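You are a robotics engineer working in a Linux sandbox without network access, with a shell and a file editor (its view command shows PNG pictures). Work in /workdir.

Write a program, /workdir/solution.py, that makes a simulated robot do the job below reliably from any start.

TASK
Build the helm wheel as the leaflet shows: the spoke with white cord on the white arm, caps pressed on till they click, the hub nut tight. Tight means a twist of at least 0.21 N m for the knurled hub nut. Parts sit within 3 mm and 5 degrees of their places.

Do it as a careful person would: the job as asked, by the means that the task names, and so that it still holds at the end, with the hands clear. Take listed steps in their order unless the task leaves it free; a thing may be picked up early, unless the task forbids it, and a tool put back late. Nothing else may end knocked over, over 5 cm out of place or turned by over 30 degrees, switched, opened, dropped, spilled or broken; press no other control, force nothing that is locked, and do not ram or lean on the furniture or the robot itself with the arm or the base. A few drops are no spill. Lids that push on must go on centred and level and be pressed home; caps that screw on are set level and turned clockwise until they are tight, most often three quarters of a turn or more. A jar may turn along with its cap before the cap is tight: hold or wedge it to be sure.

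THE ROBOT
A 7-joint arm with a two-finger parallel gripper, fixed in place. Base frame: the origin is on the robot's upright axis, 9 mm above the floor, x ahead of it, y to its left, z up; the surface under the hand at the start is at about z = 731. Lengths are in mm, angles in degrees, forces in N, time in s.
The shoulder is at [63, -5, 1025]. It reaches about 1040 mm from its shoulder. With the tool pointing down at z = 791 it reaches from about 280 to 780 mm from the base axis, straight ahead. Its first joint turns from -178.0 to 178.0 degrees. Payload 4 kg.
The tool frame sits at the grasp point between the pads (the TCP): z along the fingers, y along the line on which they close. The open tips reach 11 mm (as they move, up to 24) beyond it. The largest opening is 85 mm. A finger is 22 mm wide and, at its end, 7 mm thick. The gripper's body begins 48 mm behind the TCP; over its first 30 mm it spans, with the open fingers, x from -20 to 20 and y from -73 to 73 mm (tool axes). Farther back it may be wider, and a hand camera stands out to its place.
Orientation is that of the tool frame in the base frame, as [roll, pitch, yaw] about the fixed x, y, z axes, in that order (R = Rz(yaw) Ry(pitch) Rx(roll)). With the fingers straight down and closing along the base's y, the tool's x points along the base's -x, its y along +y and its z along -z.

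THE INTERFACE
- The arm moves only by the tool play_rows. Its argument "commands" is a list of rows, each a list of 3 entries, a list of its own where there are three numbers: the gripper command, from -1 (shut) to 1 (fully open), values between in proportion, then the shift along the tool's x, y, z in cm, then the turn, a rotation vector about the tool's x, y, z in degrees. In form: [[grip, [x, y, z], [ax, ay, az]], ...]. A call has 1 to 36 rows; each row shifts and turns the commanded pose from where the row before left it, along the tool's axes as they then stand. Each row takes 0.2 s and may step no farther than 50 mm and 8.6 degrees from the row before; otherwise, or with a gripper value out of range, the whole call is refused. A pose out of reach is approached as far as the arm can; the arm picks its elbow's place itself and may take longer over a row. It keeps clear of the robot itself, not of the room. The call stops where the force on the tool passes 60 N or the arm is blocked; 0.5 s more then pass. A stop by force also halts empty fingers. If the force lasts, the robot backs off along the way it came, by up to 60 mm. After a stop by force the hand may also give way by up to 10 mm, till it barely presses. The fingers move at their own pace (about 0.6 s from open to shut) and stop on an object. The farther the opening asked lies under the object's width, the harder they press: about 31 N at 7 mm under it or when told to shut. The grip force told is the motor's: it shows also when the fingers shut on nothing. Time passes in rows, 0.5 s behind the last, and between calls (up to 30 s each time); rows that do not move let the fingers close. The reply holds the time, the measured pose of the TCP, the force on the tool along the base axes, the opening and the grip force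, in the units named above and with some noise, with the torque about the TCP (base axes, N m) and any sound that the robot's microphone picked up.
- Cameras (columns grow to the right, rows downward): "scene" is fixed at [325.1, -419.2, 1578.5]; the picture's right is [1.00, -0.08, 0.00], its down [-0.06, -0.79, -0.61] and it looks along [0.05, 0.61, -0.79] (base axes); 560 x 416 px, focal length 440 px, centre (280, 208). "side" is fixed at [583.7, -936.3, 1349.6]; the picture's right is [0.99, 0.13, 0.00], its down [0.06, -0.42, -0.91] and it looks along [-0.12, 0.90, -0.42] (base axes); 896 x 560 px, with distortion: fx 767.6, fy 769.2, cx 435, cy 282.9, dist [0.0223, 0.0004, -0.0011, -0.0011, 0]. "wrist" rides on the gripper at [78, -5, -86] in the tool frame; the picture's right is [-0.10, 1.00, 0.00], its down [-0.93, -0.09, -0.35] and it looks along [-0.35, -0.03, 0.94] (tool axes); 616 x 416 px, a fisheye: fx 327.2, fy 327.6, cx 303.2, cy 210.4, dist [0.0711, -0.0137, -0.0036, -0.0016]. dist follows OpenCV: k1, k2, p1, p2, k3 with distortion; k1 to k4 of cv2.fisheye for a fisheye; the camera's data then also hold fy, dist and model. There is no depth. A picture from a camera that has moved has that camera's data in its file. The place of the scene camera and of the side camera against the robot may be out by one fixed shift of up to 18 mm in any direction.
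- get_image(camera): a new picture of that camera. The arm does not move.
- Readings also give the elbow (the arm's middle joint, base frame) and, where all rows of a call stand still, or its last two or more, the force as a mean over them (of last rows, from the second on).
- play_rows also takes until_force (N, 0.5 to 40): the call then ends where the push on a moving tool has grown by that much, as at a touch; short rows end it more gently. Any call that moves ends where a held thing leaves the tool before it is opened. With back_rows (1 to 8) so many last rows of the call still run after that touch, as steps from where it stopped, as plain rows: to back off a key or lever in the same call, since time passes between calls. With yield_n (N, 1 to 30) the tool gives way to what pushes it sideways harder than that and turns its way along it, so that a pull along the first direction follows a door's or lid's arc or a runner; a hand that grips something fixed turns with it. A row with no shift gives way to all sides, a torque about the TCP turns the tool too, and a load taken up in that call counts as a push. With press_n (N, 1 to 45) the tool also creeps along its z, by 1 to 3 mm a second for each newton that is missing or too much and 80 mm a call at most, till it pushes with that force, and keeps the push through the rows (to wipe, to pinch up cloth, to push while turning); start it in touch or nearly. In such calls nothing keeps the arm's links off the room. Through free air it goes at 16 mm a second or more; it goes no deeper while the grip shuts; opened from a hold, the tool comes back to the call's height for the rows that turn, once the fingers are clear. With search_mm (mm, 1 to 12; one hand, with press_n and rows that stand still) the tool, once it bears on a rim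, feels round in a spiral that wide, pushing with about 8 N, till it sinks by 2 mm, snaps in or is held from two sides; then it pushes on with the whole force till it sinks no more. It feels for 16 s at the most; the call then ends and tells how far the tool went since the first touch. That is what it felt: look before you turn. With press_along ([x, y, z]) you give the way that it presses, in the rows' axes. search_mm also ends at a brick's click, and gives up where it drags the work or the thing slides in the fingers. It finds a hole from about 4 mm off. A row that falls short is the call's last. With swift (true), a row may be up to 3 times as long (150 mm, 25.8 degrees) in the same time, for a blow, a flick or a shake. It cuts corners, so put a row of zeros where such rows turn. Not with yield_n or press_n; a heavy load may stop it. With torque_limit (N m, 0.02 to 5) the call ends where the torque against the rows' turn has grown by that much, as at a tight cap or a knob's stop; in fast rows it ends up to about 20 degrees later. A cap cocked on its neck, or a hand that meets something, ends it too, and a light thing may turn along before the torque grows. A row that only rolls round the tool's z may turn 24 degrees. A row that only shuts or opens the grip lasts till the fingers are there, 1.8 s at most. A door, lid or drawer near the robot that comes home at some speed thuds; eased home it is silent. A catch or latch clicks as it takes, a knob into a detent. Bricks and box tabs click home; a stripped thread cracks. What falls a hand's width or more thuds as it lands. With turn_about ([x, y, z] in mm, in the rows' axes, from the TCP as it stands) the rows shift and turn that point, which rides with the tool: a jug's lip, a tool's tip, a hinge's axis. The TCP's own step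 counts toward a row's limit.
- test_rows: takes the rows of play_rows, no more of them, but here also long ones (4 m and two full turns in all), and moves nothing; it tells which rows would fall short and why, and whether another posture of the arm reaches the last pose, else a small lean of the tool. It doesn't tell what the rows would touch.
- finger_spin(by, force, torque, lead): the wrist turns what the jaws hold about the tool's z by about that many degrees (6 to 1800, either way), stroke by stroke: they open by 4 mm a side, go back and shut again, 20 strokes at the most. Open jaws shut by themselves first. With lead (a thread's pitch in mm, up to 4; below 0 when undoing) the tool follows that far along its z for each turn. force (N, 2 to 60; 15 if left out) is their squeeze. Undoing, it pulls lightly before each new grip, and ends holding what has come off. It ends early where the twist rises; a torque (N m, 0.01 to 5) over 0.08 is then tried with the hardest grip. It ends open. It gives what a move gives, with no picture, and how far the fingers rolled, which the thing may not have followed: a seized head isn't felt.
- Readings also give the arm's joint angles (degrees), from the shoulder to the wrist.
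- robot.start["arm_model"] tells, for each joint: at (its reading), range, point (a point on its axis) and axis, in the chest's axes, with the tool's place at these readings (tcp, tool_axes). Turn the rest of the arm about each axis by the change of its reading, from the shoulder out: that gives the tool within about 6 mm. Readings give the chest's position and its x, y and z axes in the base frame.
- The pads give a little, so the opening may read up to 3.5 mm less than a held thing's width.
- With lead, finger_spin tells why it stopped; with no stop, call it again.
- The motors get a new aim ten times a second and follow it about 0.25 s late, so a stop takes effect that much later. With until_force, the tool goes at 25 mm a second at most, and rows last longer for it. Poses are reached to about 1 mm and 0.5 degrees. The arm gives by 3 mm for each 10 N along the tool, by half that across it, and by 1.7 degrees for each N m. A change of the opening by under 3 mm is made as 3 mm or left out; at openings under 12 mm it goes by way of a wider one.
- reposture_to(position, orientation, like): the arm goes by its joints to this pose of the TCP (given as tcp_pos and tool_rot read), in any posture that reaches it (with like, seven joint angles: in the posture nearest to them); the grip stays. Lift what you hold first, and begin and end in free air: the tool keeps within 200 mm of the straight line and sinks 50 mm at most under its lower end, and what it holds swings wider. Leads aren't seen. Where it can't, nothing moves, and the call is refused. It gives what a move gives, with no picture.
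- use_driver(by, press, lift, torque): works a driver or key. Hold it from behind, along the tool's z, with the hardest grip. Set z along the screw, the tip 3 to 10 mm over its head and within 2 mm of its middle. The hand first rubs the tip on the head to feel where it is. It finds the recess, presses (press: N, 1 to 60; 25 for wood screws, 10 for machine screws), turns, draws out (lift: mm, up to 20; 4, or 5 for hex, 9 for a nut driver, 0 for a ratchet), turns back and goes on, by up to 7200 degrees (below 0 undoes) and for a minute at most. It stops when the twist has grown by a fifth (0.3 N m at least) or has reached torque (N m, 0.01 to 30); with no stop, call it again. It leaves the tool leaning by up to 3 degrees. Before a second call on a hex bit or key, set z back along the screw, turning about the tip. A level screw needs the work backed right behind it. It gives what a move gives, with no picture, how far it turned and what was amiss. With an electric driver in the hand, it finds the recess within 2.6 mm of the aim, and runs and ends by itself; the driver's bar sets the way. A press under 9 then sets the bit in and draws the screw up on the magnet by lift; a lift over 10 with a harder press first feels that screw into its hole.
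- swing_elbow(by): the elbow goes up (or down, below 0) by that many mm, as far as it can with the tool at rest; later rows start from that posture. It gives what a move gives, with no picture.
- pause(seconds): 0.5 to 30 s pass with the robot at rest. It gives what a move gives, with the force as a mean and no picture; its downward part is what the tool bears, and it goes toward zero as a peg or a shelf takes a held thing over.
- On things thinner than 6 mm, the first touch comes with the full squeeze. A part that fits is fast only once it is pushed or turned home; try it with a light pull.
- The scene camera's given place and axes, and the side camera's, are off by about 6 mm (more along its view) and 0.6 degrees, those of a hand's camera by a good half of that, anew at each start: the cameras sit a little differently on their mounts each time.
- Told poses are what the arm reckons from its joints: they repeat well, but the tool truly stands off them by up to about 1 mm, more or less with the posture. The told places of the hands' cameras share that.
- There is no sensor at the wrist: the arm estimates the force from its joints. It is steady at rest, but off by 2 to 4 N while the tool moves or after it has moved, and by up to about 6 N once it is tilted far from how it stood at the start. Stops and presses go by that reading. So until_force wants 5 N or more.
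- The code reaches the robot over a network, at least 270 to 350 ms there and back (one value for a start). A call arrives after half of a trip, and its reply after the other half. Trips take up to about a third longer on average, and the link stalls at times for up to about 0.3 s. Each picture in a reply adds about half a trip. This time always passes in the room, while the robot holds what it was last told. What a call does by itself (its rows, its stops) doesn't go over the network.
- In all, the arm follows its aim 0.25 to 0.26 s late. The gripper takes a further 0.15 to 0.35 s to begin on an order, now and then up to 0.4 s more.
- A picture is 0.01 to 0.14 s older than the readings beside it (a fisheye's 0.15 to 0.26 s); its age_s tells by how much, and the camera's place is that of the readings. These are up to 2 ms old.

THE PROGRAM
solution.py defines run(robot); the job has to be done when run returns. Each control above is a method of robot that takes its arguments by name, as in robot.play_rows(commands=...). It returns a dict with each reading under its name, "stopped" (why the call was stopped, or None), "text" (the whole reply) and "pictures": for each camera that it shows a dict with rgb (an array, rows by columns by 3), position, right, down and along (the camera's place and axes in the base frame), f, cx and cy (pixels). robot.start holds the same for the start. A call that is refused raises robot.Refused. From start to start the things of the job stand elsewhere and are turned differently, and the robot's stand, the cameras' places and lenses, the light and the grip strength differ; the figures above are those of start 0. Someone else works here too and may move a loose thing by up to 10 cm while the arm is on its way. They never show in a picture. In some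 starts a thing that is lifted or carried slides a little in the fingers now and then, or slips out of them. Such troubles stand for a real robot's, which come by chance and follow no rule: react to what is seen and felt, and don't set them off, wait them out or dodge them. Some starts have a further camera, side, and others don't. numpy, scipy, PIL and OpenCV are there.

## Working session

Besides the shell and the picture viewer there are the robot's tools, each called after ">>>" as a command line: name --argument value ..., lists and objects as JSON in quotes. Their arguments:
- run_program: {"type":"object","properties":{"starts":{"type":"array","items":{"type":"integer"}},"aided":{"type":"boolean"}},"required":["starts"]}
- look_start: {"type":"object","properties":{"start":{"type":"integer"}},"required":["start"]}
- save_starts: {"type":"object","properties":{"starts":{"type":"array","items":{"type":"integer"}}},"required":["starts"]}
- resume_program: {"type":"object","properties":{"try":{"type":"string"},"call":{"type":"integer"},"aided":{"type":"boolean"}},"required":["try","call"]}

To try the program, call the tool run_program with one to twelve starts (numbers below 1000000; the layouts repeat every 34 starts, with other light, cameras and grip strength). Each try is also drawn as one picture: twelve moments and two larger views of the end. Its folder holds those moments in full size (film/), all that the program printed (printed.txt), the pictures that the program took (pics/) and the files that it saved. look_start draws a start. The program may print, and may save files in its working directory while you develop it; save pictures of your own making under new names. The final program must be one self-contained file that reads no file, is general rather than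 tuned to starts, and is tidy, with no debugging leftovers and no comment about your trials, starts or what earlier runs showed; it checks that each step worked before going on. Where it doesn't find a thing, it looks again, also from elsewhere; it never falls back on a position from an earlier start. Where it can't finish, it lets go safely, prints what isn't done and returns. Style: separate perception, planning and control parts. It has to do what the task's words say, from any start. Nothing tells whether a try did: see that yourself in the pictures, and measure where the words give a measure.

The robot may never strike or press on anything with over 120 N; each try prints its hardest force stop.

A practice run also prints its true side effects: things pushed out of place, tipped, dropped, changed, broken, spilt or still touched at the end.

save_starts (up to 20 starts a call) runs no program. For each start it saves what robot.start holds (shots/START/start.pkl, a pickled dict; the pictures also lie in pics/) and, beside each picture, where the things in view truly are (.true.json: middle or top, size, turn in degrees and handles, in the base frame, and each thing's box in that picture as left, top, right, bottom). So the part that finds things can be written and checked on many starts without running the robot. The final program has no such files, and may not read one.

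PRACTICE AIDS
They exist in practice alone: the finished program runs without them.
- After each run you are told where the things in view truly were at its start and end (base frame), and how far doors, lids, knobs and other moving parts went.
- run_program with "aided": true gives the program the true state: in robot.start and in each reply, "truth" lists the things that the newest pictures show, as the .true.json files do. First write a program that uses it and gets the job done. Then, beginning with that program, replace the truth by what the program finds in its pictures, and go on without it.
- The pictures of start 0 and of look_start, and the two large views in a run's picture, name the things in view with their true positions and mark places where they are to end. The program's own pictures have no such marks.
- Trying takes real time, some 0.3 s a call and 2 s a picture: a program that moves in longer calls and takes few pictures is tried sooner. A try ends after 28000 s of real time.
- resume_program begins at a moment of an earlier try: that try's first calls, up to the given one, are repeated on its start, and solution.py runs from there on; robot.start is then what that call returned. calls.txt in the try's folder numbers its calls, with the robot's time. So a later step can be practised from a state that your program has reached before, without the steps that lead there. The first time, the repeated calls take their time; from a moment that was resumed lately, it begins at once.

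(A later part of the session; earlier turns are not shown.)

```bash
cd /workdir && cat src/b2_survey.py src/b3_close.py
```

```text
CELL = 2.0      # mm for each cell of a map


def tints(colours):
    """Redness and yellowness, which light and shade leave alone."""
    return -np.diff(np.log(colours + 8), axis=-1)


class TableMap:
    """The tints of a square of the table from above, each cell from the views most over it."""

    def __init__(self, views, middle, half, height, leaflet=None):
        self.corner = np.asarray(middle[:2]) - half
        x, y = np.meshgrid(*(start + np.arange(0, 2 * half, CELL) for start in self.corner))
        self.points = np.stack([x, y, np.full_like(x, height)], -1)
        total, weights = np.zeros(x.shape + (2,)), np.zeros(x.shape)
        for view in views:
            shown = view.shows(self.points)
            if leaflet is not None:
                coarse = self.points[::3, ::3]
                behind = hidden_by(SHAPES["leaflet"], leaflet, coarse.reshape(-1, 3), view.eye)
                behind = ndimage.binary_dilation(behind.reshape(coarse.shape[:2]))
                shown &= ~behind.repeat(3, 0).repeat(3, 1)[:len(x), :len(x)]
            slant = np.hypot(x - view.eye[0], y - view.eye[1]) / (view.eye[2] - height)
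            weight = shown * (np.exp(-(slant / 0.32) ** 2) + 1e-12)
            total += weight[..., None] * tints(view.colours(view.project(self.points)))
            weights += weight
        self.seen = weights > 0
        self.tint = (total / np.maximum(weights, 1e-30)[..., None]).astype(np.float32)

    def cell(self, points):
        index = np.rint((np.asarray(points)[..., :2] - self.corner) / CELL).astype(int)
        index = np.clip(index, 0, len(self.seen) - 1)
        return index[..., 1], index[..., 0]

    def against(self, table_tint):
        """How much redder and yellower than the table each cell is."""
        return np.moveaxis((self.tint - table_tint) * self.seen[..., None], -1, 0)

    def bare(self, table_tint):
        """The cells that show the bare table."""
        smooth = [cv2.GaussianBlur(layer, None, 1.0) for layer in self.against(table_tint)]
        return self.seen & (np.hypot(*smooth) < 0.06)

    def under(self, things, margin):
        """The cells that these things cover."""
        clear = np.ones(self.seen.shape, np.uint8)
        for thing in things:
            clear[self.cell(thing.hull)] = 0
        return cv2.distanceTransform(clear, cv2.DIST_L2, 5) * CELL < margin


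class TableTop:
    """The table's extent: the hull of the largest stretch of bare table on a map."""

    def __init__(self, chart, table_tint):
        patches, _ = ndimage.label(ndimage.binary_opening(chart.bare(table_tint), iterations=3))
        largest = patches == np.bincount(patches[patches > 0]).argmax()
        top = np.zeros(largest.shape, np.uint8)
        cv2.fillConvexPoly(top, cv2.convexHull(cv2.findNonZero(largest.astype(np.uint8))), 1)
        self.chart, self.depth = chart, cv2.distanceTransform(top, cv2.DIST_L2, 5) * CELL

    def inset(self, points):
        """How far within the table's edge the points lie."""
        return self.depth[self.chart.cell(points)]

    def spots(self):
        return self.chart.points[::7, ::7, :2][self.depth[::7, ::7] > 30]


def stencil(inner, border, reach, yaw):
    """A filter that gives the mean within a footprint less the mean round it."""
    x, y = np.meshgrid(*[np.arange(-reach, reach + 1, CELL)] * 2)
    points = apply(pose(yaw=-yaw), np.stack([x, y, np.zeros_like(x)], -1))
    inner, border = inner(points), border(points)
    return (inner / inner.sum() - border / border.sum()).astype(np.float32)


def part_stencil(kind, yaw):
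    height = WOOD_THICK / 2 if kind in WOODEN else 1.0

    def solid(points):
        return SHAPES[kind].inside(points + height * UP)

    def inner(points):
        return solid(points) & ~((kind == "spoke") & within(points[..., 0], CORD[0] - 3, CORD[1] + 3))

    def border(points):
        return within(ndimage.distance_transform_edt(~solid(points)) * CELL, 3, 10)

    return stencil(inner, border, {"spoke": 110, "rim": 72, "plate": 58}.get(kind, 28), yaw)


def best_response(layer, stencils):
    """For each cell the best answer of the stencils, and the yaw of the one that gave it."""
    best, turn = np.full(layer.shape, -1.0, np.float32), np.zeros(layer.shape)
    for yaw, kernel in stencils:
        score = cv2.filter2D(layer.astype(np.float32), -1, kernel, borderType=cv2.BORDER_CONSTANT)
        turn[score > best] = yaw
        best = np.maximum(best, score)
    return best, turn


def spot_frame(views, middle, half, table):
    """The wheel frame's rough pose, how sure that is, and the table's tint between its arms."""
    chart = TableMap(views, middle, half, table + BASE_THICK)
    if not chart.seen.any():
        return pose(), 0.0, np.zeros(2)
    warmth = chart.tint.sum(-1)
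    warmth[~chart.seen] = np.median(warmth[chart.seen])
    reach = 146
    radius = np.hypot(*np.meshgrid(*[np.arange(-reach, reach + 1, CELL)] * 2))
    pattern = np.select([radius < 46, radius < 109, radius < 133], [1, 0.12, 1], 0)
    padded = np.pad(warmth, len(radius) // 2, mode="edge")
    score = cv2.matchTemplate(padded, pattern.astype(np.float32), cv2.TM_CCOEFF_NORMED)
    score *= cv2.blur(chart.seen.astype(np.float32), radius.shape) > 0.7
    best = np.unravel_index(score.argmax(), score.shape)
    centre, angles = chart.points[best], np.arange(360.0)
    rings = chart.cell(centre + np.arange(60, 100, CELL)[:, None, None] * direction(angles))
    table_tint = np.median(chart.tint[rings], (0, 1))
    around = ndimage.gaussian_filter1d(warmth[rings].mean(0), 3, mode="wrap")
    white = sum(np.roll(around, turn) for turn in range(60, 360, 60)) - around
    return pose(*centre[:2], table, angles[white.argmax()]), float(score[best]), table_tint


def spot_leaflet(views, chart, table, table_tint):
    """The leaflet, by the straight edge where its paper meets the table."""
    red, yellow = chart.against(table_tint)
    paper = chart.seen & ~chart.bare(table_tint) & (np.minimum(red, yellow) < 0)
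    layer = 0.5 * (paper.astype(float) - chart.bare(table_tint))
    half = SHEET_WIDTH / 2

    def inner(p):
        return (abs(p[..., 0]) < half) & within(p[..., 1], 5, 60)

    def border(p):
        beside = within(abs(p[..., 0]) - half - 0.5 * np.maximum(p[..., 1], 0), 5, 70)
        return ((abs(p[..., 0]) < half) & within(p[..., 1], -30, 0)) | (beside & within(p[..., 1], 0, 70))

    score, turn = best_response(layer, ((yaw, stencil(inner, border, 330, yaw)) for yaw in range(0, 360, 3)))
    best = np.unravel_index(score.argmax(), score.shape)
    guess = pose(*chart.points[best][:2], table, turn[best])
    views = nearest_views(views, guess, 6)
    for search in ((25, 12, 0, 0, 0, 3), (5, 5, 0, 0, 0, 1)):
        fit = fit_shape(SHAPES["leaflet"], guess, views, (10, 10, 0, 0, 0, 3), search)
        guess = fit.place
    return fit


def nearest_views(views, place, count):
    point = place[:3, 3]
    showing = [view for view in views if view.shows(point[None])[0]]
    return sorted(showing, key=lambda view: np.linalg.norm(view.eye[:2] - point[:2]))[:count]


def spoke_marks(place, views):
    """How dark a spoke's two holes are, and how much paler than its wood its handle is."""
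    def mean_colour(view, xs, ys, z):
        points = apply(place, [[(x, y, z) for x in xs for y in ys]])
        return view.colours(view.project(points)).mean((0, 1)) if view.shows(points).all() else None

    holes, cords = [], []
    for view in views:
        for x in (0, INNER_PIN_CIRCLE - PIN_CIRCLE):
            hole = mean_colour(view, (x - 1.5, x + 1.5), (-1.5, 1.5), WOOD_THICK - 1)
            block = mean_colour(view, (x - 7, x + 7), (-5, 0, 5), WOOD_THICK)
            if hole is not None and block is not None:
                holes.append(np.log((block[0] + 8) / (hole[0] + 8)))
        handle = mean_colour(view, np.linspace(CORD[0] + 4, CORD[1] - 4, 9), (-2, 0, 2), 15)
        neck = mean_colour(view, np.linspace(-55, -35, 9), (-2, 0, 2), 15)
        if handle is not None and neck is not None:
            cords.append(np.log((handle[1:].sum() + 16) / (neck[1:].sum() + 16)))
    return float(np.mean(holes or [0])), float(np.median(cords or [0]))


def settle(kind, guess, views, search=4.0, screens=()):
    """Fits a part that keeps its height and tilt."""
    footing = pose(*guess[:2, 3], Part(kind, guess).hull[:, 2].min())
    rest = inverse(footing) @ guess
    turn = 3.0 if kind in WOODEN else 15.0 * (abs(guess[2, 2]) < 0.7)
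    fit = fit_shape(Shape().joined(SHAPES[kind], rest), footing, views, (5, 5, 0, 0, 0, turn),
                    (search, search, 0, 0, 0, turn), screens)
    return replace(fit, place=fit.place @ rest)


def tipped_over(kind, roll, pitch):
    """A part's pose after tipping over on the spot."""
    turned = twist([0, 0, 0, roll, pitch, 0]) @ pose(z=-SHAPES[kind].top / 2)
    return raised(turned, -apply(turned, SHAPES[kind].points)[:, 2].min())


def identify(kind, spot, views, close):
    """The part at a spot of a map; close views also tell whether a round one has tipped."""
    fit, king = settle(kind, spot, views, 5), False
    if kind == "spoke":
        turned = settle(kind, spot @ pose(-18, yaw=180), views, 7)
        fit = max(fit, turned, key=lambda f: f.quality + spoke_marks(f.place, views)[0])
        holes, cord = spoke_marks(fit.place, views)
        king = cord > 0.4
        if holes < 0.2:
            fit.place = fit.place @ tipped_over(kind, 90, 0)
    if kind in ("cap", "nut") and close:
        rests = [pose(yaw=yaw) @ tipped_over(kind, 0, 90) for yaw in range(0, 360, 30)]
        other = max((settle(kind, spot @ rest, views) for rest in rests + [tipped_over(kind, 0, 180)]),
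                    key=lambda f: f.quality)
        fit = other if other.quality > fit.quality + 0.03 else fit
    return Part(kind, fit.place, fit.quality, king)


def spot_parts(views, chart, table, table_tint, free, kinds, close):
    """The parts on the free cells of a map, the larger kinds first; each hides what it covers."""
    red, yellow = chart.against(table_tint)
    parts = []
    for kind in [kind for kind in ("plate", "rim", "spoke", "nut", "cap") if kind in kinds]:
        wooden = kind in WOODEN
        layer = (red - 0.04) / 0.14 if wooden else (yellow - 0.4 * np.maximum(red, 0) - 0.03) / 0.14
        yaws = range(0, 360, 4) if wooden else [0]
        score, turn = best_response(np.clip(layer, 0, 1) * free,
                                    ((yaw, part_stencil(kind, yaw)) for yaw in yaws))
        score *= free
        while score.max() > 0.5:
            best = np.unravel_index(score.argmax(), score.shape)
            spot = pose(*chart.points[best][:2], table, turn[best])
            part = identify(kind, spot, nearest_views(views, spot, 4 if close else 3), close)
            part.score *= float(score[best])
            cv2.circle(score, (int(best[1]), int(best[0])), 10 if wooden else 4, 0.0, -1)
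            if part.score > 0.48:
                free = free & ~chart.under([part], 7)
                score *= free
                parts.append(part)
    return parts


def calibrate(mount, views, sightings, frame):
    """Sets the camera's true mount from the frame's poses in the camera; returns the frame's pose."""
    def misfit(guess):
        back, camera = inverse(frame @ pose(*guess[6:])), mount.told @ twist(guess[:6])
        errors = [untwist(back @ view.tool @ camera @ sighting) / [0.3, 0.3, 0.3, 0.1, 0.1, 0.1]
                  for view, sighting in zip(views, sightings)]
        return np.concatenate(errors + [guess[:6] / [3, 3, 4, 0.3, 0.3, 0.3]])

    found = least_squares(misfit, np.zeros(10), loss="soft_l1", f_scale=2).x
    mount.true = mount.told @ twist(found[:6])
    return frame @ pose(*found[6:])


def fit_held(kind, guess, view):
    """Fits a part between the fingers: as it was taken or, if that shows, slid along the pads."""
    yaw = 0.8 * (kind in WOODEN)
    kept = fit_shape(SHAPES[kind], guess, [view], (2, 0.5, 0, 0, 0, yaw), (3, 0, 0, 0, 0, 0))
    slid = fit_shape(SHAPES[kind], guess, [view], (5, 0.5, 4, 0, 6, yaw), (7, 0, 7, 0, 9, 0))
    return slid if slid.quality > kept.quality + 0.12 else kept
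```

```bash
cd /workdir && cat src/c_planning.py
```

```text
# ======================================================================================
# Planning
# ======================================================================================

@dataclass(eq=False)
class Slot:
    """A place on the wheel: a kind of part and its seat in the axes of the frame."""
    name: str
    kind: str
    seat: np.ndarray
    entry: float            # the height at which the part meets its pin
    king: bool = False
    filled: bool = False
    fastened: bool = False

    @property
    def done(self):
        return self.filled and (self.fastened or self.kind not in ("cap", "nut"))

    def takes(self, part):
        return (part.kind, part.king) == (self.kind, self.king)


def leaflet_slots():
    """The wheel's slots in the order of the leaflet."""
    deck = BASE_THICK + WOOD_THICK
    arms = [pose(yaw=60 * k) for k in range(6)]
    slots = [Slot(f"spoke {k}" if k else "king spoke", "spoke", arm @ pose(PIN_CIRCLE, 0, BASE_THICK),
                  OUTER_PIN_TOP, king=k == 0) for k, arm in enumerate(arms)]
    slots += [Slot(f"rim piece {k}", "rim", arm @ pose(yaw=30) @ pose(PIN_CIRCLE, 0, BASE_THICK, -90), PIN_TOP)
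              for k, arm in enumerate(arms, 1)]
    slots += [Slot(f"cap {k}", "cap", arm @ pose(PIN_CIRCLE, 0, deck), OUTER_PIN_TOP)
              for k, arm in enumerate(arms, 1)]
    return slots + [Slot("hub plate", "plate", pose(z=deck), STUD_TOP),
                    Slot("hub nut", "nut", pose(z=deck + SHAPES["plate"].top), STUD_TOP)]


def hand_boxes(gap):
    """The hand as boxes (low corner, high corner) in the tool's axes, the two pads first."""
    half, tip = gap / 2, fingertip(gap)
    finger = np.array([((-11, half, tip - 38), (11, half + 7.5, tip)),
                       ((-8, half, tip - 50), (8, half + 12, tip - 16)),
                       ((-20, 0, -90), (20, half + 32, tip - 38))])
    body = [((-47, -47, -360), (47, 47, -80)), ((35, -25, -125), (105, 20, -76)),
            ((-68, -30, -125), (-35, 30, -74)), ((30, -48, -185), (88, 48, -135))]
    return np.r_[np.stack([finger, np.sort(finger * (1, -1, 1), axis=1)], 1).reshape(-1, 2, 3), body]


def lowest(place, boxes):
    """The height of the lowest corner of some boxes."""
    return place[2, 3] + (boxes * place[2, :3]).min(1).sum(1).min()


def pointing_down(position, yaw, pitch=0.0, roll=0.0):
    """A tool pose: the camera lies toward `yaw`, and a pitch points the fingers that way too."""
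    return pose(*position, yaw) @ twist([0, 0, 0, 180 + roll, 0, 0]) @ twist([0, 0, 0, 0, pitch, 0])


class Reach:
    """The arm's main lengths, and tool poses as polar coordinates round its first joint."""

    def __init__(self, start):
        model = start["arm_model"]
        points = np.array(model["point"] + [model["tcp"]]) @ start["chest axes"] + start["chest position"]
        self.shoulder = np.r_[points[0, :2], points[1, 2]]
        self.upper, self.fore, self.hand = np.linalg.norm(np.diff(points[1::2], axis=0), axis=1)

    def azimuth(self, point):
        return heading(point[:2] - self.shoulder[:2])

    def radius(self, points):
        return np.linalg.norm(points[..., :2] - self.shoulder[:2], axis=-1)

    def at(self, radius, azimuth, height):
        return np.r_[self.shoulder[:2], height] + radius * direction(azimuth)

    def polar(self, tool):
        """Radius, azimuth, height, the wrist's turn, pitch and roll."""
        azimuth = self.azimuth(tool[:3, 3])
        axes = (inverse(pointing_down((0, 0, 0), azimuth)) @ tool)[:3, :3]
        turn, roll, pitch = Rotation.from_matrix(axes).as_euler("ZXY", degrees=True)
        return np.array([self.radius(tool[:3, 3]), azimuth, tool[2, 3], -turn, pitch, roll])

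    def turn(self, tool):
        return abs(self.polar(tool)[3])

    def tool(self, polar):
        return pointing_down(self.at(*polar[:3]), polar[1] + polar[3], *polar[4:])

    def allows(self, tool, spare=0.0):
        """Whether the arm can take this pose with its elbow up, with `spare` mm of stretch left."""
        span = tool[:3, 3] - self.hand * tool[:3, 2] - self.shoulder
        length = np.linalg.norm(span)
        if not 245 + spare < length < self.upper + self.fore - 12 - spare:
            return False
        along = (self.upper ** 2 - self.fore ** 2 + length ** 2) / (2 * length)
        upward = unit(UP - span * span[2] / length ** 2)
        elbow = along * span / length + np.sqrt(self.upper ** 2 - along ** 2) * upward
        return (span - elbow) @ tool[:3, 2] / self.fore > np.cos(np.radians(113))

    def works_at(self, tool, spare=0.0):
        """Whether the arm can come down to this pose."""
        return self.allows(tool, spare) and self.allows(raised(tool, 50), spare) and self.turn(tool) < 170


class Obstacles:
    """Points that the hand has to keep clear of."""

    def __init__(self, things):
        self.points = np.concatenate([np.zeros((0, 3))] + [thing.hull for thing in things])
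        self.margin = np.concatenate([np.zeros(0)] + [
            np.full(len(HULLS[thing.kind]), 6.0 * (thing.kind == "leaflet")) for thing in things])

    def clearance(self, place, boxes):
        high = self.points[:, 2] > lowest(place, boxes) - 26
        points, margin = apply(inverse(place), self.points[high]), self.margin[high]
        near = ((points > boxes.min((0, 1)) - 26) & (points < boxes.max((0, 1)) + 26)).all(1)
        outside = np.maximum(boxes[:, :1] - points[near], points[near] - boxes[:, 1:]).clip(0)
        return float((np.linalg.norm(outside, axis=-1) - margin[near]).min(initial=20.0))


GRIP_WIDTH = {"spoke": 20.0, "rim": 30.0, "cap": 15.8, "plate": 29.0, "nut": 31.5}
GRIP_SINK = {"spoke": 6.0, "rim": 6.0, "cap": 2.5, "plate": 3.5, "nut": 4.0}    # the tips under the spot
GRIP_SPOTS = {"spoke": [pose(x, 0, 10) for x in (0, -84, -51, 59)],
              "rim": [pose(y=-PIN_CIRCLE) @ pose(yaw=a) @ pose(0, PIN_CIRCLE, 10) for a in (0, -15, 15)],
              "cap": [pose(z=5)], "plate": [pose(z=11)], "nut": [pose(z=7)]}
LEANS = sorted((abs(pitch) + 3 * abs(roll) + 2 * abs(skew), pitch, roll, skew) for pitch, roll, skew
               in product(range(-40, 41, 8), (-14, -7, 0, 7, 14), (-20, -10, 0, 10, 20)))
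STEEPEST_LEAN = 56.0        # of the hand with its tips on the table
DETOUR = 70.0               # what it costs to set a part down and take it anew


@dataclass
class Grasp:
    part: Part
    tool: np.ndarray
    held: np.ndarray        # the part's pose in the tool's axes once the fingers are shut
    width: float
    opening: float
    cost: float = 0.0
    slot: Slot = None       # where the part can go straight away, held like this


def pinch_axes(part):
    """Axes for pinching a part: in the middle of its material, y across it, z downward."""
    wooden = part.kind in WOODEN
    ways = [(1, -1), (1, 1), (2, -1), (2, 1)] if wooden else [(1, -1)]
    for (rank, spot), yaw, (axis, sign) in product(enumerate(GRIP_SPOTS[part.kind]),
                                                   [0] if wooden else range(0, 360, 15), ways):
        place = part.place @ pose(yaw=yaw)
        axes = place @ spot
        across = sign * axes[:3, axis]
        if abs(across[2]) < (0.72 if wooden else 0.13):
            down = unit(across * across[2] - UP)
            axes[:3, :3] = np.c_[np.cross(across, down), across, down]
            yield axes, inverse(axes) @ place, GRIP_WIDTH[part.kind] if axis == 1 else WOOD_THICK, rank


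def pinch(part, axes, held, width, lean, table):
    """The grasp in these axes; the shutting fingers turn the part by the roll and the skew."""
    pitch, roll, skew = lean
    sink, aside = GRIP_SINK[part.kind], np.clip(pitch / 4, -7, 7)
    if part.tipped and part.kind in WOODEN:
        sink = -2.0
    elif part.tipped:
        sink, aside = 5.0, 3.0
    hand = twist([0, 0, 0, 0, pitch, 0]) @ pose(aside)
    reached = -lowest(pointing_down((0, 0, 0), 0) @ hand, hand_boxes(width)[:2])
    hand = hand @ pose(z=(sink - reached) / hand[2, 2])
    tool = axes @ pose(yaw=skew) @ twist([0, 0, 0, roll, 0, 0]) @ hand
    opening = width + 6 + 0.5 * abs(skew) + 0.3 * abs(roll)
    back = max(table + 1.2 - lowest(tool, hand_boxes(opening + 4)), 0) / -tool[2, 2]
    return Grasp(part, tool @ pose(z=-back), pose(z=back) @ inverse(hand) @ held, width, opening, back ** 2)


class Bench:
    """What is known of the table, and the plans that follow from it."""

    def __init__(self, reach):
        self.reach, self.slots, self.loose = reach, leaflet_slots(), []
        self.frame = self.leaflet = self.tint = self.top = None
        self.shunned = []       # tool poses at which a grasp failed

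    @property
    def table(self):
        return self.frame[2, 3]

    def seated(self, slot):
        return Part(slot.kind, self.frame @ slot.seat)

    def wheel(self):
        return [Part("frame", self.frame)] + [self.seated(slot) for slot in self.slots if slot.filled]

    def wheel_shape(self, but=None):
        shape = SHAPES["frame"]
        for slot in self.slots:
            if slot.filled and slot is not but:
                shape = shape.joined(SHAPES[slot.kind], slot.seat)
        return shape

    def obstacles(self, but=None):
        things = self.wheel() + [Part("leaflet", self.leaflet)] + self.loose
        return Obstacles([thing for thing in things if thing.place is not None and thing is not but])

    def missing(self):
        """The kinds of which fewer parts are known than the wheel still needs."""
        return {slot.kind for slot in self.slots
                if sum(slot.takes(other) and not other.filled for other in self.slots)
                > sum(slot.takes(part) for part in self.loose)}

    # ---- what goes where -------------------------------------------------------------

    def lying_within(self, points, margin):
        """The loose parts that, seen from above, come this near to the points."""
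        tree = cKDTree(points[:, :2])
        return [part for part in self.loose if tree.query(part.hull[:, :2])[0].min() < margin]

    def in_the_way(self, slot):
        """The loose parts that lie where this slot's part or the fingers have to go."""
        seated = self.seated(slot)
        fingers = [(x, y * (GRIP_WIDTH[slot.kind] / 2 + 10), 0) for x in (-10, 0, 10) for y in (-1, 1)]
        near = self.lying_within(np.r_[seated.hull, apply(seated.place, fingers)], 6)
        return [part for part in near if part.hull[:, 2].max() > seated.place[2, 3]]

    def has_room(self, frame, margin):
        """Whether the wheel can be finished there: within reach, its handles off the leaflet."""
        empty = [slot for slot in self.slots if not slot.filled]
        tips = [apply(inverse(self.leaflet) @ frame @ slot.seat, (HANDLE[-1][0], 0, 0))
                for slot in empty if slot.kind == "spoke"]
        return (all(y < -2 - margin or abs(x) > SHEET_WIDTH / 2 + 25 + margin for x, y, _ in tips)
                and all(self.reach.allows(pointing_down((frame @ slot.seat)[:3, 3] + height * UP, 0), margin)
                        for slot in empty for height in (25, 80)))

    def swept_by(self, shift):
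        wheel = np.concatenate([thing.hull for thing in self.wheel()])
        return self.lying_within(np.concatenate([wheel + share * shift for share in (0.3, 0.6, 1)]), 6)

    def frame_shift(self):
        """The least shift that gives the wheel room, or None if it has room."""
        if self.has_room(self.frame, 0):
            return None
        options = []
        for way in direction(np.arange(0, 360, 15.0)):
            for length in range(10, 160, 4):
                moved = pose(*length * way) @ self.frame
                if self.top.inset(moved[:3, 3]) > 130 and self.has_room(moved, 7):
                    cost = length + 10 * len(self.swept_by(length * way)) + 30 * (length > 45)
                    options.append((cost, *length * way))
                    break
        return np.array(min(options)[1:]) if options else None

    def seating(self, slot, held):
        """The cost and the pose, in the frame's axes, of seating a part held like this, or None."""
        obstacles, boxes = self.obstacles(), hand_boxes(GRIP_WIDTH[slot.kind] + 7)
        options = []
        for yaw in [0] if slot.kind in WOODEN else range(0, 360, 30):
            tool = self.frame @ slot.seat @ pose(yaw=yaw) @ inverse(held)
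            if self.reach.works_at(tool) and obstacles.clearance(tool, boxes) > 0.3:
                inward = tool[:2, 0] @ (self.frame - tool)[:2, 3] / PIN_CIRCLE
                options.append((self.reach.turn(tool) / 25 + 5 * (1 - inward), yaw))
        return (min(options)[0], slot.seat @ pose(yaw=min(options)[1])) if options else None

    def best_grasp(self, part, slots, leans=LEANS):
        """The best way to take a part, if it can be, straight to one of these slots; or None."""
        obstacles, ways, best = self.obstacles(but=part), list(pinch_axes(part)), None
        for (effort, *lean), (axes, held, width, rank) in product(leans, ways):
            if best and best.cost < effort:
                break
            if part.kind not in WOODEN and (lean[1] or lean[2] and not part.tipped):
                continue
            grasp = pinch(part, axes, held, width, lean, self.table)
            if grasp.cost > 64 or not self.reach.works_at(grasp.tool, 5):
                continue
            room = obstacles.clearance(grasp.tool, hand_boxes(grasp.opening))
            if room < 0.7:
                continue
            failures = sum(np.linalg.norm(untwist(inverse(bad) @ grasp.tool)) < 20 for bad in self.shunned)
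            grasp.opening += min(room, 8)
            grasp.cost += (effort + 30 * (rank > 0) + self.reach.turn(grasp.tool) / 40 + 30 / room
                           + 40 * failures + 20 * (1 - part.score))
            if best is None or grasp.cost < best.cost:
                self.follow_through(grasp, slots, lean)
                best = grasp if best is None or grasp.cost < best.cost else best
        return best

    def follow_through(self, grasp, slots, lean):
        """Adds to a grasp what comes after it: the slot that it suits, or a detour."""
        part, ends = grasp.part, [(DETOUR, None)]
        flat = part.place[2, 2] > 0.999 and part.place[2, 3] < self.table + 1
        if part.tipped and grasp.held[0, 2] > -0.5:
            ends = [(0, None)]
        elif flat and not (part.kind == "nut" and any(lean)):
            seatings = [(self.seating(slot, grasp.held), slot) for slot in slots if slot.takes(part)]
            ends += [(seating[0], slot) for seating, slot in seatings if seating]
        cost, grasp.slot = min(ends, key=lambda end: end[0])
        grasp.cost += cost

    def next_grasp(self, slots):
        """The grasp that does most for these empty slots: a part for one, or what is in the way."""
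        blockers = {slot: self.in_the_way(slot) for slot in slots}
        clear = [slot for slot in slots if not blockers[slot]]
        wanted = [part for part in self.loose if slots[0].takes(part)]
        perched = [part for part in self.loose if part.hull[:, 2].max() > self.table + 3 + max(
            SHAPES[part.kind].top, GRIP_WIDTH[part.kind] * part.tipped)]
        neighbours = [other for part in wanted for other in self.lying_within(part.hull, 18)]
        for parts in (perched, wanted if clear else [], sum(blockers.values(), []), neighbours):
            grasp = self.easiest_of(parts, clear)
            if grasp:
                return grasp
        return None

    def easiest_of(self, parts, slots=()):
        grasps = [self.best_grasp(part, sorted(slots, key=lambda slot: np.linalg.norm(
            (self.seated(slot).place - part.place)[:2, 3]))[:2]) for part in parts]
        return min(filter(None, grasps), key=lambda grasp: grasp.cost, default=None)

    def release_pose(self, load, gap):
        """The tool pose that sets a held part down at the origin, as nearly upright as may be."""
        axis = unit(np.cross(load.place[:3, 2], -UP))
        lean = min(np.degrees(np.arccos(np.clip(-load.place[2, 2], -1, 1))), STEEPEST_LEAN)
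        if load.place[2, 2] > 0.7:
            axis = np.array([0, 1.0, 0])
        if lean * axis[1] < -45:
            lean = 0.0
        tool = pointing_down((0, 0, 0), 0) @ twist([0, 0, 0, *lean * axis])
        body = apply(tool, load.hull)
        return pose(*-body.mean(0)[:2], -min(body[:, 2].min(), lowest(tool, hand_boxes(gap)))) @ tool

    def resting_pose(self, load, now, gap, slots):
        """The tool pose that sets a held part down where it is easy to take again, or None."""
        obstacles, release = self.obstacles(), self.release_pose(load, gap)
        shift = self.frame_shift()
        wheel = np.concatenate([self.seated(slot).hull for slot in self.slots])
        taken = cKDTree(np.r_[obstacles.points, wheel, wheel + (0 if shift is None else shift)][:, :2])
        spots = self.top.spots()
        spots = spots[within(self.reach.radius(spots), 280, 760)
                      & (np.linalg.norm(spots - self.frame[:2, 3], axis=1) > 150)]
        options = []
        for yaw in range(0, 360, 20):
            body = spots[:, None] + apply(pose(yaw=yaw) @ release, load.hull[::7])[:, :2]
            room = np.minimum(taken.query(body, distance_upper_bound=70)[0], 0.6 * self.top.inset(body)).min(1)
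            cost = (np.linalg.norm(spots - now[:2, 3], axis=1) + 12000 / room.clip(1, 70)
                    + abs(wrap(yaw - yaw_of(now))))
            options += [(c, *spot, yaw) for c, spot in zip(cost[room > 10], spots[room > 10])]
        slots, fallback = [slot for slot in slots if slot.takes(load)], None
        for _, x, y, yaw in sorted(options):
            tool = pose(x, y, self.table, yaw) @ release
            if not self.reach.works_at(tool, 10) or obstacles.clearance(tool, hand_boxes(gap + 10)) < 5:
                continue
            part = replace(load, place=tool @ load.place)
            again = self.best_grasp(part, slots, LEANS[:1])
            if -tool[2, 2] < 0.7 or again and (again.cost < DETOUR or not slots):
                return tool
            fallback = tool if fallback is None else fallback
        return fallback

    def poke_pose(self, point, gap):
        """The upright tool pose with the finger tips at a point and the most room, or None."""
        obstacles, azimuth = self.obstacles(), self.reach.azimuth(point)
        tools = [pointing_down(point + fingertip(gap) * UP, azimuth + turn) for turn in (0, 60, -60, 120, -120)]
        return max(tools, key=lambda tool: obstacles.clearance(tool, hand_boxes(gap)[4:]))

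    def viewpoints(self, point):
        """Tool poses from which the hand camera sees the table round a point from nearby."""
        obstacles, radius, azimuth = self.obstacles(), self.reach.radius(point), self.reach.azimuth(point)
        for ahead, aside in ((-110, -70), (-110, 70), (20, 70), (20, -70)):
            distance = np.clip(np.clip(radius, 340, 780) + ahead, 255, 800)
            bearing = azimuth + np.degrees(aside / distance)
            for height in range(125, 330, 25):
                tool = pointing_down(self.reach.at(distance - 0.6 * (height - 125), bearing, self.table + height),
                                     bearing, np.interp(distance, [270, 400], [0, 20]))
                if self.reach.allows(tool) and obstacles.clearance(tool, hand_boxes(85)) > 15:
                    yield tool
                    break

    # ---- ways ------------------------------------------------------------------------

    def route(self, start, goal, gap, load):
        """Tool poses that lead round the arm's base and clear of everything, or None."""
        obstacles = self.obstacles()
        floor = -np.inf if self.frame is None else self.table
        bodies = [(np.eye(4), hand_boxes(gap))]
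        if load:
            bodies.append((load.place, np.array([[HULLS[load.kind].min(0), HULLS[load.kind].max(0)]])))

        def room(tool):
            return min(min(obstacles.clearance(tool @ place, boxes), lowest(tool @ place, boxes) - floor)
                       for place, boxes in bodies)

        end_room = [room(end) - 0.5 for end in (start, goal)]

        def free(tool):
            gone = [np.linalg.norm((tool - end)[:2, 3]) + 100 * abs(tool - end)[:3, :3].max() for end in (start, goal)]
            needed = min(8, *(spare + 0.2 * way for spare, way in zip(end_room, gone)))
            return min(gone) < 1 or (self.reach.allows(tool, -4) and room(tool) >= needed)

        for corners in self.courses(self.reach.polar(start), self.reach.polar(goal), load):
            tools = []
            for tool in self.along(corners):
                if not free(tool):
                    break
                tools.append(tool)
            else:
                return tools
        return None

    def courses(self, start, goal, load):
        """Corners of ways between two polar poses, the short, low and safe ones first."""
        chance, count = np.random.default_rng(0), 1500
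        corners = start + np.array([0, 0, 1 / 3, 2 / 3, 1, 1])[:, None] * (goal - start) + np.zeros((count, 1, 1))
        boldness = chance.random((count, 1, 1)) * (np.arange(count) >= 12)[:, None, None]
        corners[:, 2:4] += boldness * chance.uniform(-1, 1, (count, 2, 6)) * (
            abs(goal - start) / 2 + [260, 25, 0, 50, 0, 0])
        lift = np.r_[0:96:8, chance.choice([0, 0, 0, 10, 10, 25, 50, 100, 200], count - 12)]
        corners[:, 1:5, 2] = np.maximum(corners[:, 1:5, 2], min(start[2], goal[2]) + lift[:, None])
        corners[:, 2:4, 3] = corners[:, 2:4, 3].clip(-170, 170)
        steps = np.concatenate([np.linspace(corners[:, k], corners[:, k + 1], 10) for k in (1, 2, 3)])
        points = self.reach.shoulder + steps[..., :1] * direction(steps[..., 1])
        length = np.linalg.norm(np.diff(points, axis=0), axis=-1) + abs(np.diff(steps[..., 3], axis=0))
        cost = (length * (1 + (self.hazard(points[1:], load) if load else 0))).sum(0) + lift * (15 if load else 2)
        return corners[np.argsort(cost + 30 * boldness.ravel())]

    def hazard(self, points, load):
        """How badly a part would land if it fell at these points."""
        spread = 45 if load.kind in WOODEN else 25
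        wheel = (140 + spread - np.linalg.norm(points[..., :2] - self.frame[:2, 3], axis=-1)) / spread
        others = 1 - cKDTree(self.obstacles().points[:, :2]).query(points[..., :2])[0] / spread
        edge = 1 - self.top.inset(points) / 70
        return 6 * wheel.clip(0, 1) + 2 * others.clip(0, 1) + 12 * edge.clip(0, 1)

    def along(self, corners):
        """The tool poses, one a row, along the legs between polar corners."""
        for start, goal in zip(corners, corners[1:]):
            change = abs(goal - start)
            length = np.linalg.norm([change[0], np.radians(change[1]) * max(start[0], goal[0]), change[2]])
            count = int(np.ceil(max(length / 20, (change[1] + change[3:].sum()) / 5) - 1e-6))
            for polar in np.linspace(start, goal, count + 1)[1:]:
                yield self.reach.tool(polar)
            if count:
                yield self.reach.tool(goal)
```

```bash
cd /workdir && cat src/d_control.py src/e_task.py
```

```text
# ======================================================================================
# Control
# ======================================================================================

class Setback(Exception):
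    """A step went wrong in a way that another attempt may mend."""


class Arm:
    """Moves the tool to poses in the base frame and takes pictures with the hand camera."""

    def __init__(self, robot):
        self.robot, self.reading = robot, robot.start
        self.aim, self.opening = self.tool, self.gap
        self.mount, self.clicks = None, 0

    @property
    def tool(self):
        out = pose(*self.reading["tcp_pos"])
        out[:3, :3] = Rotation.from_euler("xyz", self.reading["tool_rot"], degrees=True).as_matrix()
        return out

    @property
    def gap(self):
        return self.reading["finger_gap"]

    def call(self, name, **arguments):
        try:
            self.reading = getattr(self.robot, name)(**arguments)
        except self.robot.Refused as refusal:
            self.aim = self.tool
            raise Setback(f"{name} was refused: {refusal}") from None
        self.clicks += any(sound in self.reading["text"] for sound in ("snap", "click"))
        return self.reading

    def play(self, poses, **options):
        """Goes through the poses, one a row; returns why it was stopped, or None."""
        grip = float(np.clip(self.opening / 42.5 - 1, -1, 1))
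        for first in range(0, len(poses), 36):
            rows = []
            for goal in poses[first:first + 36]:
                step = untwist(inverse(self.aim) @ goal).round(1)
                self.aim = self.aim @ twist(step)
                rows.append([grip, (step[:3] / 10).tolist(), step[3:].tolist()])
            stopped = self.call("play_rows", commands=rows, **options)["stopped"]
            if stopped:
                self.aim = self.tool
                return stopped
        return None

    def line(self, goal, step):
        whole = untwist(inverse(self.aim) @ goal)
        count = int(max(np.linalg.norm(whole[:3]) / step, np.linalg.norm(whole[3:]) / 6)) + 1
        return [self.aim @ twist(whole * k / count) for k in range(1, count + 1)]

    def follow(self, poses):
        """A move through free air."""
        stopped = self.play(poses)
        miss = untwist(inverse(self.aim) @ self.tool)
        if stopped or np.linalg.norm(miss[:3]) > 8 or np.linalg.norm(miss[3:]) > 3:
            self.take_stock()
            raise Setback(stopped or "the arm fell short")

    def move(self, goal, step=15.0):
        self.follow(self.line(goal, step))

    def move_exactly(self, goal):
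        """A move that also takes out what the joints' friction leaves over."""
        self.move(goal)
        for _ in range(3):
            self.rest()
            miss = (goal - self.tool)[:2, 3]
            if np.linalg.norm(miss) < 0.35:
                break
            self.move(pose(*miss) @ self.aim)

    def feel_to(self, goal, force=8.0, step=5.0):
        """Moves gently toward a pose; tells whether it touched something on the way."""
        return self.play(self.line(goal, step), until_force=force) is not None

    def feel_for_hole(self):
        """Feels round in a spiral till the held part sinks, then eases off."""
        self.play([self.aim] * 3, press_n=10, search_mm=4, press_along=(-self.aim[2, :3]).tolist())
        found = self.tool
        self.take_stock()
        return found

    def spin(self, torque):
        """Screws on what lies between the fingers; tells whether it came to a stop."""
        reading = self.call("finger_spin", by=1800, force=15, torque=torque, lead=THREAD_PITCH)
        self.take_stock()
        self.opening = self.gap
        return reading

    def raise_elbow(self):
        if abs(self.reading["joint angles"][2]) > 35:
            self.call("swing_elbow", by=300)

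    def grip(self, opening):
        self.opening = opening
        self.play([self.aim])

    def rest(self):
        self.call("pause", seconds=0.5)

    def take_stock(self):
        self.rest()
        self.aim = self.tool

    def look(self):
        self.rest()
        picture = self.robot.get_image(camera="wrist")["pictures"]["wrist"]
        if self.mount is None:
            self.mount = Mount(inverse(self.tool) @ told_pose(picture))
        return View(picture, self.mount, self.gap)


# ======================================================================================
# The job
# ======================================================================================

NOMINAL_TABLE = 735.0
SURVEY_HEIGHT = 320.0
NUT_TORQUE = 0.3
THREAD_PITCH = 1.75


class Builder:
    def __init__(self, robot):
        self.robot, self.arm, self.reach = robot, Arm(robot), Reach(robot.start)
        self.bench = Bench(self.reach)
        self.load = None        # the part in the fingers, with its pose in the tool's axes

    # ---- getting about ---------------------------------------------------------------

    def travel(self, goal, opening=None):
        if opening is not None and not self.load:
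            self.arm.opening = opening
        tools = self.bench.route(self.arm.aim, goal, max(self.arm.gap, self.arm.opening), self.load)
        if tools is None:
            raise Setback("no free way leads there")
        self.arm.follow(tools)
        self.arm.raise_elbow()

    def overview(self, radius, azimuth, table):
        """A picture from high over the table."""
        pitch = np.interp(radius, [400, 640], [15, 22])
        self.travel(pointing_down(self.reach.at(radius, azimuth, table + SURVEY_HEIGHT), azimuth, pitch), 85)
        return self.arm.look()

    def overview_of(self, point, table):
        radius = np.clip(self.reach.radius(point) - 50, 350, 640)
        return self.overview(radius, self.reach.azimuth(point), table)

    def close_views(self, point):
        views = []
        for tool in self.bench.viewpoints(point):
            self.travel(tool, 85)
            views.append(self.arm.look())
        return views

    # ---- finding things --------------------------------------------------------------

    def find_frame(self):
        start = self.robot.start
        hints = [spot_frame([View(picture)], start["tcp_pos"], 700, NOMINAL_TABLE)[:2]
                 for picture in start["pictures"].values()]
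        spots = [place[:3, 3] for place, _ in sorted(hints, key=lambda hint: -hint[1])]
        spots += [self.reach.at(radius, azimuth, 0) for radius in (420, 640)
                  for azimuth in (0, 30, -30, 60, -60, 90, -90)]
        self.arm.move(raised(self.arm.aim, max(NOMINAL_TABLE + SURVEY_HEIGHT - self.arm.aim[2, 3], 0)))
        for spot in spots:
            for _ in range(2):
                view = self.overview_of(spot, NOMINAL_TABLE)
                guess, score, _ = spot_frame([view], spot, 350, NOMINAL_TABLE)
                fit = fit_shape(SHAPES["frame"], guess, [view], (15, 15, 30, 0, 0, 4), (6, 6, 25, 0, 0, 0))
                if fit.quality > 0.55 and fit.count > 400:
                    return fit.place
                if score < 0.4:
                    break
                spot = guess[:3, 3]
        raise Setback("the wheel frame was not found")

    def calibrate_on(self, frame):
        """Looks at the frame from all round, which tells its pose and the camera's true mount."""
        azimuth, views, sightings = self.reach.azimuth(frame[:3, 3]), [], []
        for ahead, aside, height, turn, pitch, roll in (
                (0, 0, 170, 0, 0, 0), (0, -40, 110, 90, 0, 0), (20, 0, 110, 150, 0, 0),
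                (30, 0, 120, 0, 22, 0), (-40, 30, 130, 0, 0, 20), (-40, -30, 130, 0, 0, -20),
                (0, 30, 110, -100, 0, 0)):
            position = apply(pose(*frame[:3, 3], azimuth), (ahead, aside, height))
            tool = pointing_down(position, azimuth + turn, pitch, roll)
            if not self.reach.allows(tool):
                continue
            self.travel(tool)
            view, leeway = self.arm.look(), (9, 9, 9, 2, 2, 3)
            fit = fit_shape(SHAPES["frame"], frame, [view], leeway, (9, 9, 6, 0, 0, 0))
            fit = fit_shape(SHAPES["frame"], fit.place, [view], leeway)
            if fit.quality < 0.55:
                raise Setback("the wheel frame has moved")
            views.append(view)
            sightings.append(inverse(view.camera) @ fit.place)
            frame = calibrate(self.arm.mount, views, sightings, frame)
        white, _, self.bench.tint = spot_frame(views, frame[:3, 3], 150, frame[2, 3])
        self.bench.frame = frame @ pose(yaw=60 * round((yaw_of(white) - yaw_of(frame)) / 60))

    def survey(self):
        """Looks over the whole table for the leaflet and the loose parts."""
        bench, middle = self.bench, self.bench.frame[:3, 3]
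        azimuth = self.reach.azimuth(middle)
        self.overview_of(middle, bench.table)
        stations = [(400, turn) for turn in range(-70, 71, 28)] + [(640, turn) for turn in range(66, -67, -22)]
        views = [self.overview(radius, azimuth + turn, bench.table) for radius, turn in stations]
        if bench.leaflet is None:
            chart = TableMap(views, middle, 560, bench.table + 3)
            bench.leaflet = spot_leaflet(views, chart, bench.table, bench.tint).place
        chart = TableMap(views, middle, 800, bench.table + 11, bench.leaflet)
        if bench.top is None:
            bench.top = TableTop(chart, bench.tint)
        self.take_inventory(views, chart, bench.loose, close=False)

    def look_around(self, point):
        """Looks afresh at what lies round a point."""
        bench, views = self.bench, self.close_views(point)
        if np.linalg.norm(point[:2] - bench.frame[:2, 3]) < 230:
            self.find_wheel(views)
        near = [part for part in bench.loose if np.linalg.norm(part.place[:2, 3] - point[:2]) < 150]
        self.take_inventory(views, TableMap(views, point, 250, bench.table + 11, bench.leaflet), near, close=True)

    def take_inventory(self, views, chart, doubtful, close):
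        """Finds the doubtful parts anew, and those that are missing."""
        bench = self.bench
        bench.loose = [part for part in bench.loose if part not in doubtful]
        free = (bench.top.inset(chart.points) > 0) & ~chart.under(bench.wheel() + bench.loose, 7)
        bench.loose += spot_parts(views, chart, bench.table, bench.tint, free, SHAPES, close)

    def fit_wheel(self, views, screens=()):
        """The wheel as these views show it; the pose that is kept follows it as it creeps."""
        bench = self.bench
        fit = fit_shape(bench.wheel_shape(), bench.frame, views, (1.5, 1.5, 1, 0.1, 0.1, 0.7),
                        (2.5, 2.5, 0, 0, 0, 1.2), screens)
        if fit.quality < 0.5:
            return None
        x, y, _, _, _, yaw = untwist(inverse(bench.frame) @ fit.place) * min(fit.count / 2000, 1)
        bench.frame = bench.frame @ pose(x, y, 0, yaw)
        return fit.place

    def find_wheel(self, views):
        """Finds the wheel again after it may have been moved."""
        bench = self.bench
        if self.fit_wheel(views) is not None:
            return
        views = views + [self.overview_of(bench.frame[:3, 3], bench.table)]
        guess = spot_frame(views, bench.frame[:3, 3], 300, bench.table)[0]
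        if not bench.slots[0].filled:
            turn = 0
        else:
            turn = 60 * round((yaw_of(bench.frame) - yaw_of(guess)) / 60)
        fit = fit_shape(bench.wheel_shape(), guess @ pose(yaw=turn), views, (9, 9, 0, 0, 0, 4), (8, 8, 0, 0, 0, 4))
        if fit.quality < 0.5:
            raise Setback("the wheel was not found")
        bench.frame = fit.place

    def sits_on(self, slot, views):
        """Whether the views show a part in its place in this slot."""
        bench, seated = self.bench, self.bench.seated(slot)
        wooden = slot.kind in WOODEN
        fit = fit_shape(SHAPES[slot.kind], seated.place, views, (1, 1, 4, 2 * wooden, 2 * wooden, 0.5 * wooden),
                        (0, 0, 4, 0, 0, 0), [(bench.wheel_shape(but=slot), bench.frame)])
        return fit.quality > 0.45 and abs(Part(slot.kind, fit.place).hull - seated.hull).max() < 4

    # ---- handling --------------------------------------------------------------------

    def pick(self, grasp):
        arm, bench, part = self.arm, self.bench, grasp.part
        self.travel(grasp.tool @ pose(z=-45), grasp.opening)
        screens = [(bench.wheel_shape(), bench.frame)]
        fit = settle(part.kind, part.place, [arm.look()], screens=screens)
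        if fit.quality < 0.5:
            raise Setback(f"the {part.kind} is no longer there")
        tool, part.place = fit.place @ inverse(part.place) @ grasp.tool, fit.place
        arm.move(tool @ pose(z=-28))
        bench.shunned.append(tool)
        if arm.feel_to(tool) and (inverse(tool) @ arm.tool)[2, 3] < -2:
            raise Setback("the fingers met something")
        arm.grip(0)
        if abs(arm.gap - grasp.width) > 3:
            raise Setback(f"the fingers missed the {part.kind}")
        bench.shunned.pop()
        bench.loose.remove(part)
        x, _, z = (inverse(arm.tool) @ tool)[:3, 3]
        self.load = replace(part, place=pose(x, 0, z) @ grasp.held)
        arm.move(raised(arm.aim, 30))

    def let_go(self):
        """Opens the fingers, the lower one staying where it is, and draws them back."""
        arm = self.arm
        slope = arm.aim[2, 1]
        arm.opening = arm.gap + 7
        arm.play([arm.aim, arm.aim @ pose(y=3.5 * np.sign(slope) * (abs(slope) > 0.5))])
        arm.grip(arm.opening)
        self.load = None
        arm.move(arm.aim @ pose(z=-15), step=4)
        arm.move(raised(arm.aim @ pose(z=-10), 25))

    def set_down(self, slots=()):
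        arm, bench, load = self.arm, self.bench, self.load
        tool = bench.resting_pose(load, arm.aim, arm.gap, slots)
        if tool is None:
            raise Setback("there is no room on the table")
        self.travel(raised(tool, 30))
        arm.feel_to(raised(tool, -1), step=3)
        self.let_go()
        self.look_around((tool @ load.place)[:3, 3])

    def seat(self, slot):
        """Puts the held part on its pins."""
        arm, bench, load = self.arm, self.bench, self.load
        seating = bench.seating(slot, load.place)
        if seating is None:
            raise Setback(f"the {slot.name} cannot be reached with this grip")
        seat, rise = seating[1], slot.entry - slot.seat[2, 3]
        allowed = {"cap": 3.5, "nut": rise - 1.2}.get(slot.kind, 2.0)
        self.travel(raised(bench.frame @ seat @ inverse(load.place), rise + 10))
        for attempt in range(3):
            view = arm.look()
            held = fit_held(load.kind, view.tool @ load.place, view).place
            frame = self.fit_wheel([view], [(SHAPES[load.kind], held)])
            if frame is None:
                raise Setback("the wheel has moved")
            goal = frame @ seat @ inverse(held) @ view.tool
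            goal[2, 3] += bench.table - frame[2, 3]
            arm.move_exactly(raised(goal, rise + 4))
            arm.feel_to(raised(arm.aim, -rise - 8), force=10, step=2.5)
            reached = arm.tool
            if arm.gap < 5:
                raise Setback(f"the {load.kind} slipped out")
            if attempt and (reached - goal)[2, 3] > allowed:
                reached = arm.feel_for_hole()
            print_debug("height", (reached - goal)[:3, 3])
            if (reached - goal)[2, 3] < allowed:
                slot.filled = True
                self.let_go()
                self.sits_on(slot, [arm.look()])
                return
            arm.move(raised(arm.aim, (goal - arm.aim)[2, 3] + rise + 10))
            arm.take_stock()
        raise Setback(f"the {slot.name} does not go on")

    def press_cap(self, slot):
        """Presses a cap home with the shut finger tips."""
        arm, bench, clicks = self.arm, self.bench, self.arm.clicks
        tool = bench.poke_pose(apply(bench.seated(slot).place, SHAPES["cap"].top * UP), 0)
        self.travel(raised(tool, 25), 0)
        arm.grip(0)
        arm.move_exactly(raised(tool, 6))
        arm.feel_to(raised(tool, -25), force=40, step=1.5)
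        arm.move(raised(tool, 30))
        slot.fastened = arm.clicks > clicks
        self.sits_on(slot, [arm.look()])
        if not slot.fastened:
            slot.fastened = True
            print_debug("NO CLICK")

    def tighten_nut(self, slot):
        arm = self.arm
        for _ in range(8):
            reading = arm.spin(NUT_TORQUE)
            print_debug(reading["text"], {k: v for k, v in reading.items() if k not in ("truth", "text")})
            arm.look()
            if reading["stopped"]:
                break
        slot.fastened = True

    def shift_frame(self, shift):
        """Slides the wheel over the table by its stud."""
        arm, bench = self.arm, self.bench
        tool = bench.poke_pose(apply(bench.frame, 30 * UP), 12)
        self.travel(raised(tool, 45), 30)
        if self.fit_wheel([arm.look()]) is None or arm.feel_to(tool):
            raise Setback("the wheel has moved")
        arm.grip(0)
        blocked = arm.feel_to(pose(*shift) @ tool, force=25, step=3)
        bench.frame = pose(*(arm.tool - tool)[:2, 3]) @ bench.frame
        arm.grip(30)
        arm.move(raised(arm.aim, 45))
        self.look_around(bench.frame[:3, 3])
        if blocked:
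            raise Setback("the wheel does not slide")

    # ---- the steps -------------------------------------------------------------------

    def advance(self, step):
        """Does the next thing that a step of the leaflet needs."""
        bench = self.bench
        empty = [slot for slot in step if not slot.filled]
        unfastened = [slot for slot in step if slot.filled and not slot.done]
        if unfastened:
            return self.press_cap(unfastened[0])
        shift = bench.frame_shift()
        if shift is not None and not bench.swept_by(shift):
            return self.shift_frame(shift)
        grasp = bench.next_grasp(empty) if shift is None else bench.easiest_of(bench.swept_by(shift))
        if grasp is None:
            self.surveys += 1
            if self.surveys > 2:
                raise RuntimeError("lost part")
            return self.survey()
        self.pick(grasp)
        if grasp.slot is None:
            return self.set_down(empty)
        clicks = self.arm.clicks
        if grasp.slot.kind == "nut":
            let_go, self.let_go = self.let_go, lambda: (self.tighten_nut(grasp.slot), let_go())
        self.seat(grasp.slot)
        grasp.slot.fastened |= self.arm.clicks > clicks

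    def recover(self, step):
        """After a setback: frees the hand and looks afresh at where it happened."""
        arm, spot = self.arm, self.arm.tool[:3, 3]
        if self.load and arm.gap > 5:
            arm.move(raised(arm.aim, 25))
            self.set_down([slot for slot in step if not slot.filled])
        elif arm.gap > 5:
            self.let_go()
        else:
            self.load = None
            arm.look()
            arm.move(raised(arm.aim, 40))
        self.look_around(spot)

    def build(self):
        self.surveys = 0
        for _ in range(3):
            try:
                self.calibrate_on(self.find_frame())
                break
            except Setback as setback:
                print(setback)
        self.survey()
        for _, step in groupby(self.bench.slots, key=lambda slot: (slot.kind, slot.king)):
            step = list(step)
            for _ in range(8 + 4 * len(step)):
                if all(slot.done for slot in step):
                    break
                try:
                    self.advance(step)
                except Setback as setback:
                    print(f"{step[0].kind}: {setback}")
                    self.recover(step)
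        self.look_around(self.bench.frame[:3, 3])


def run(robot):
    Builder(robot).build()
```

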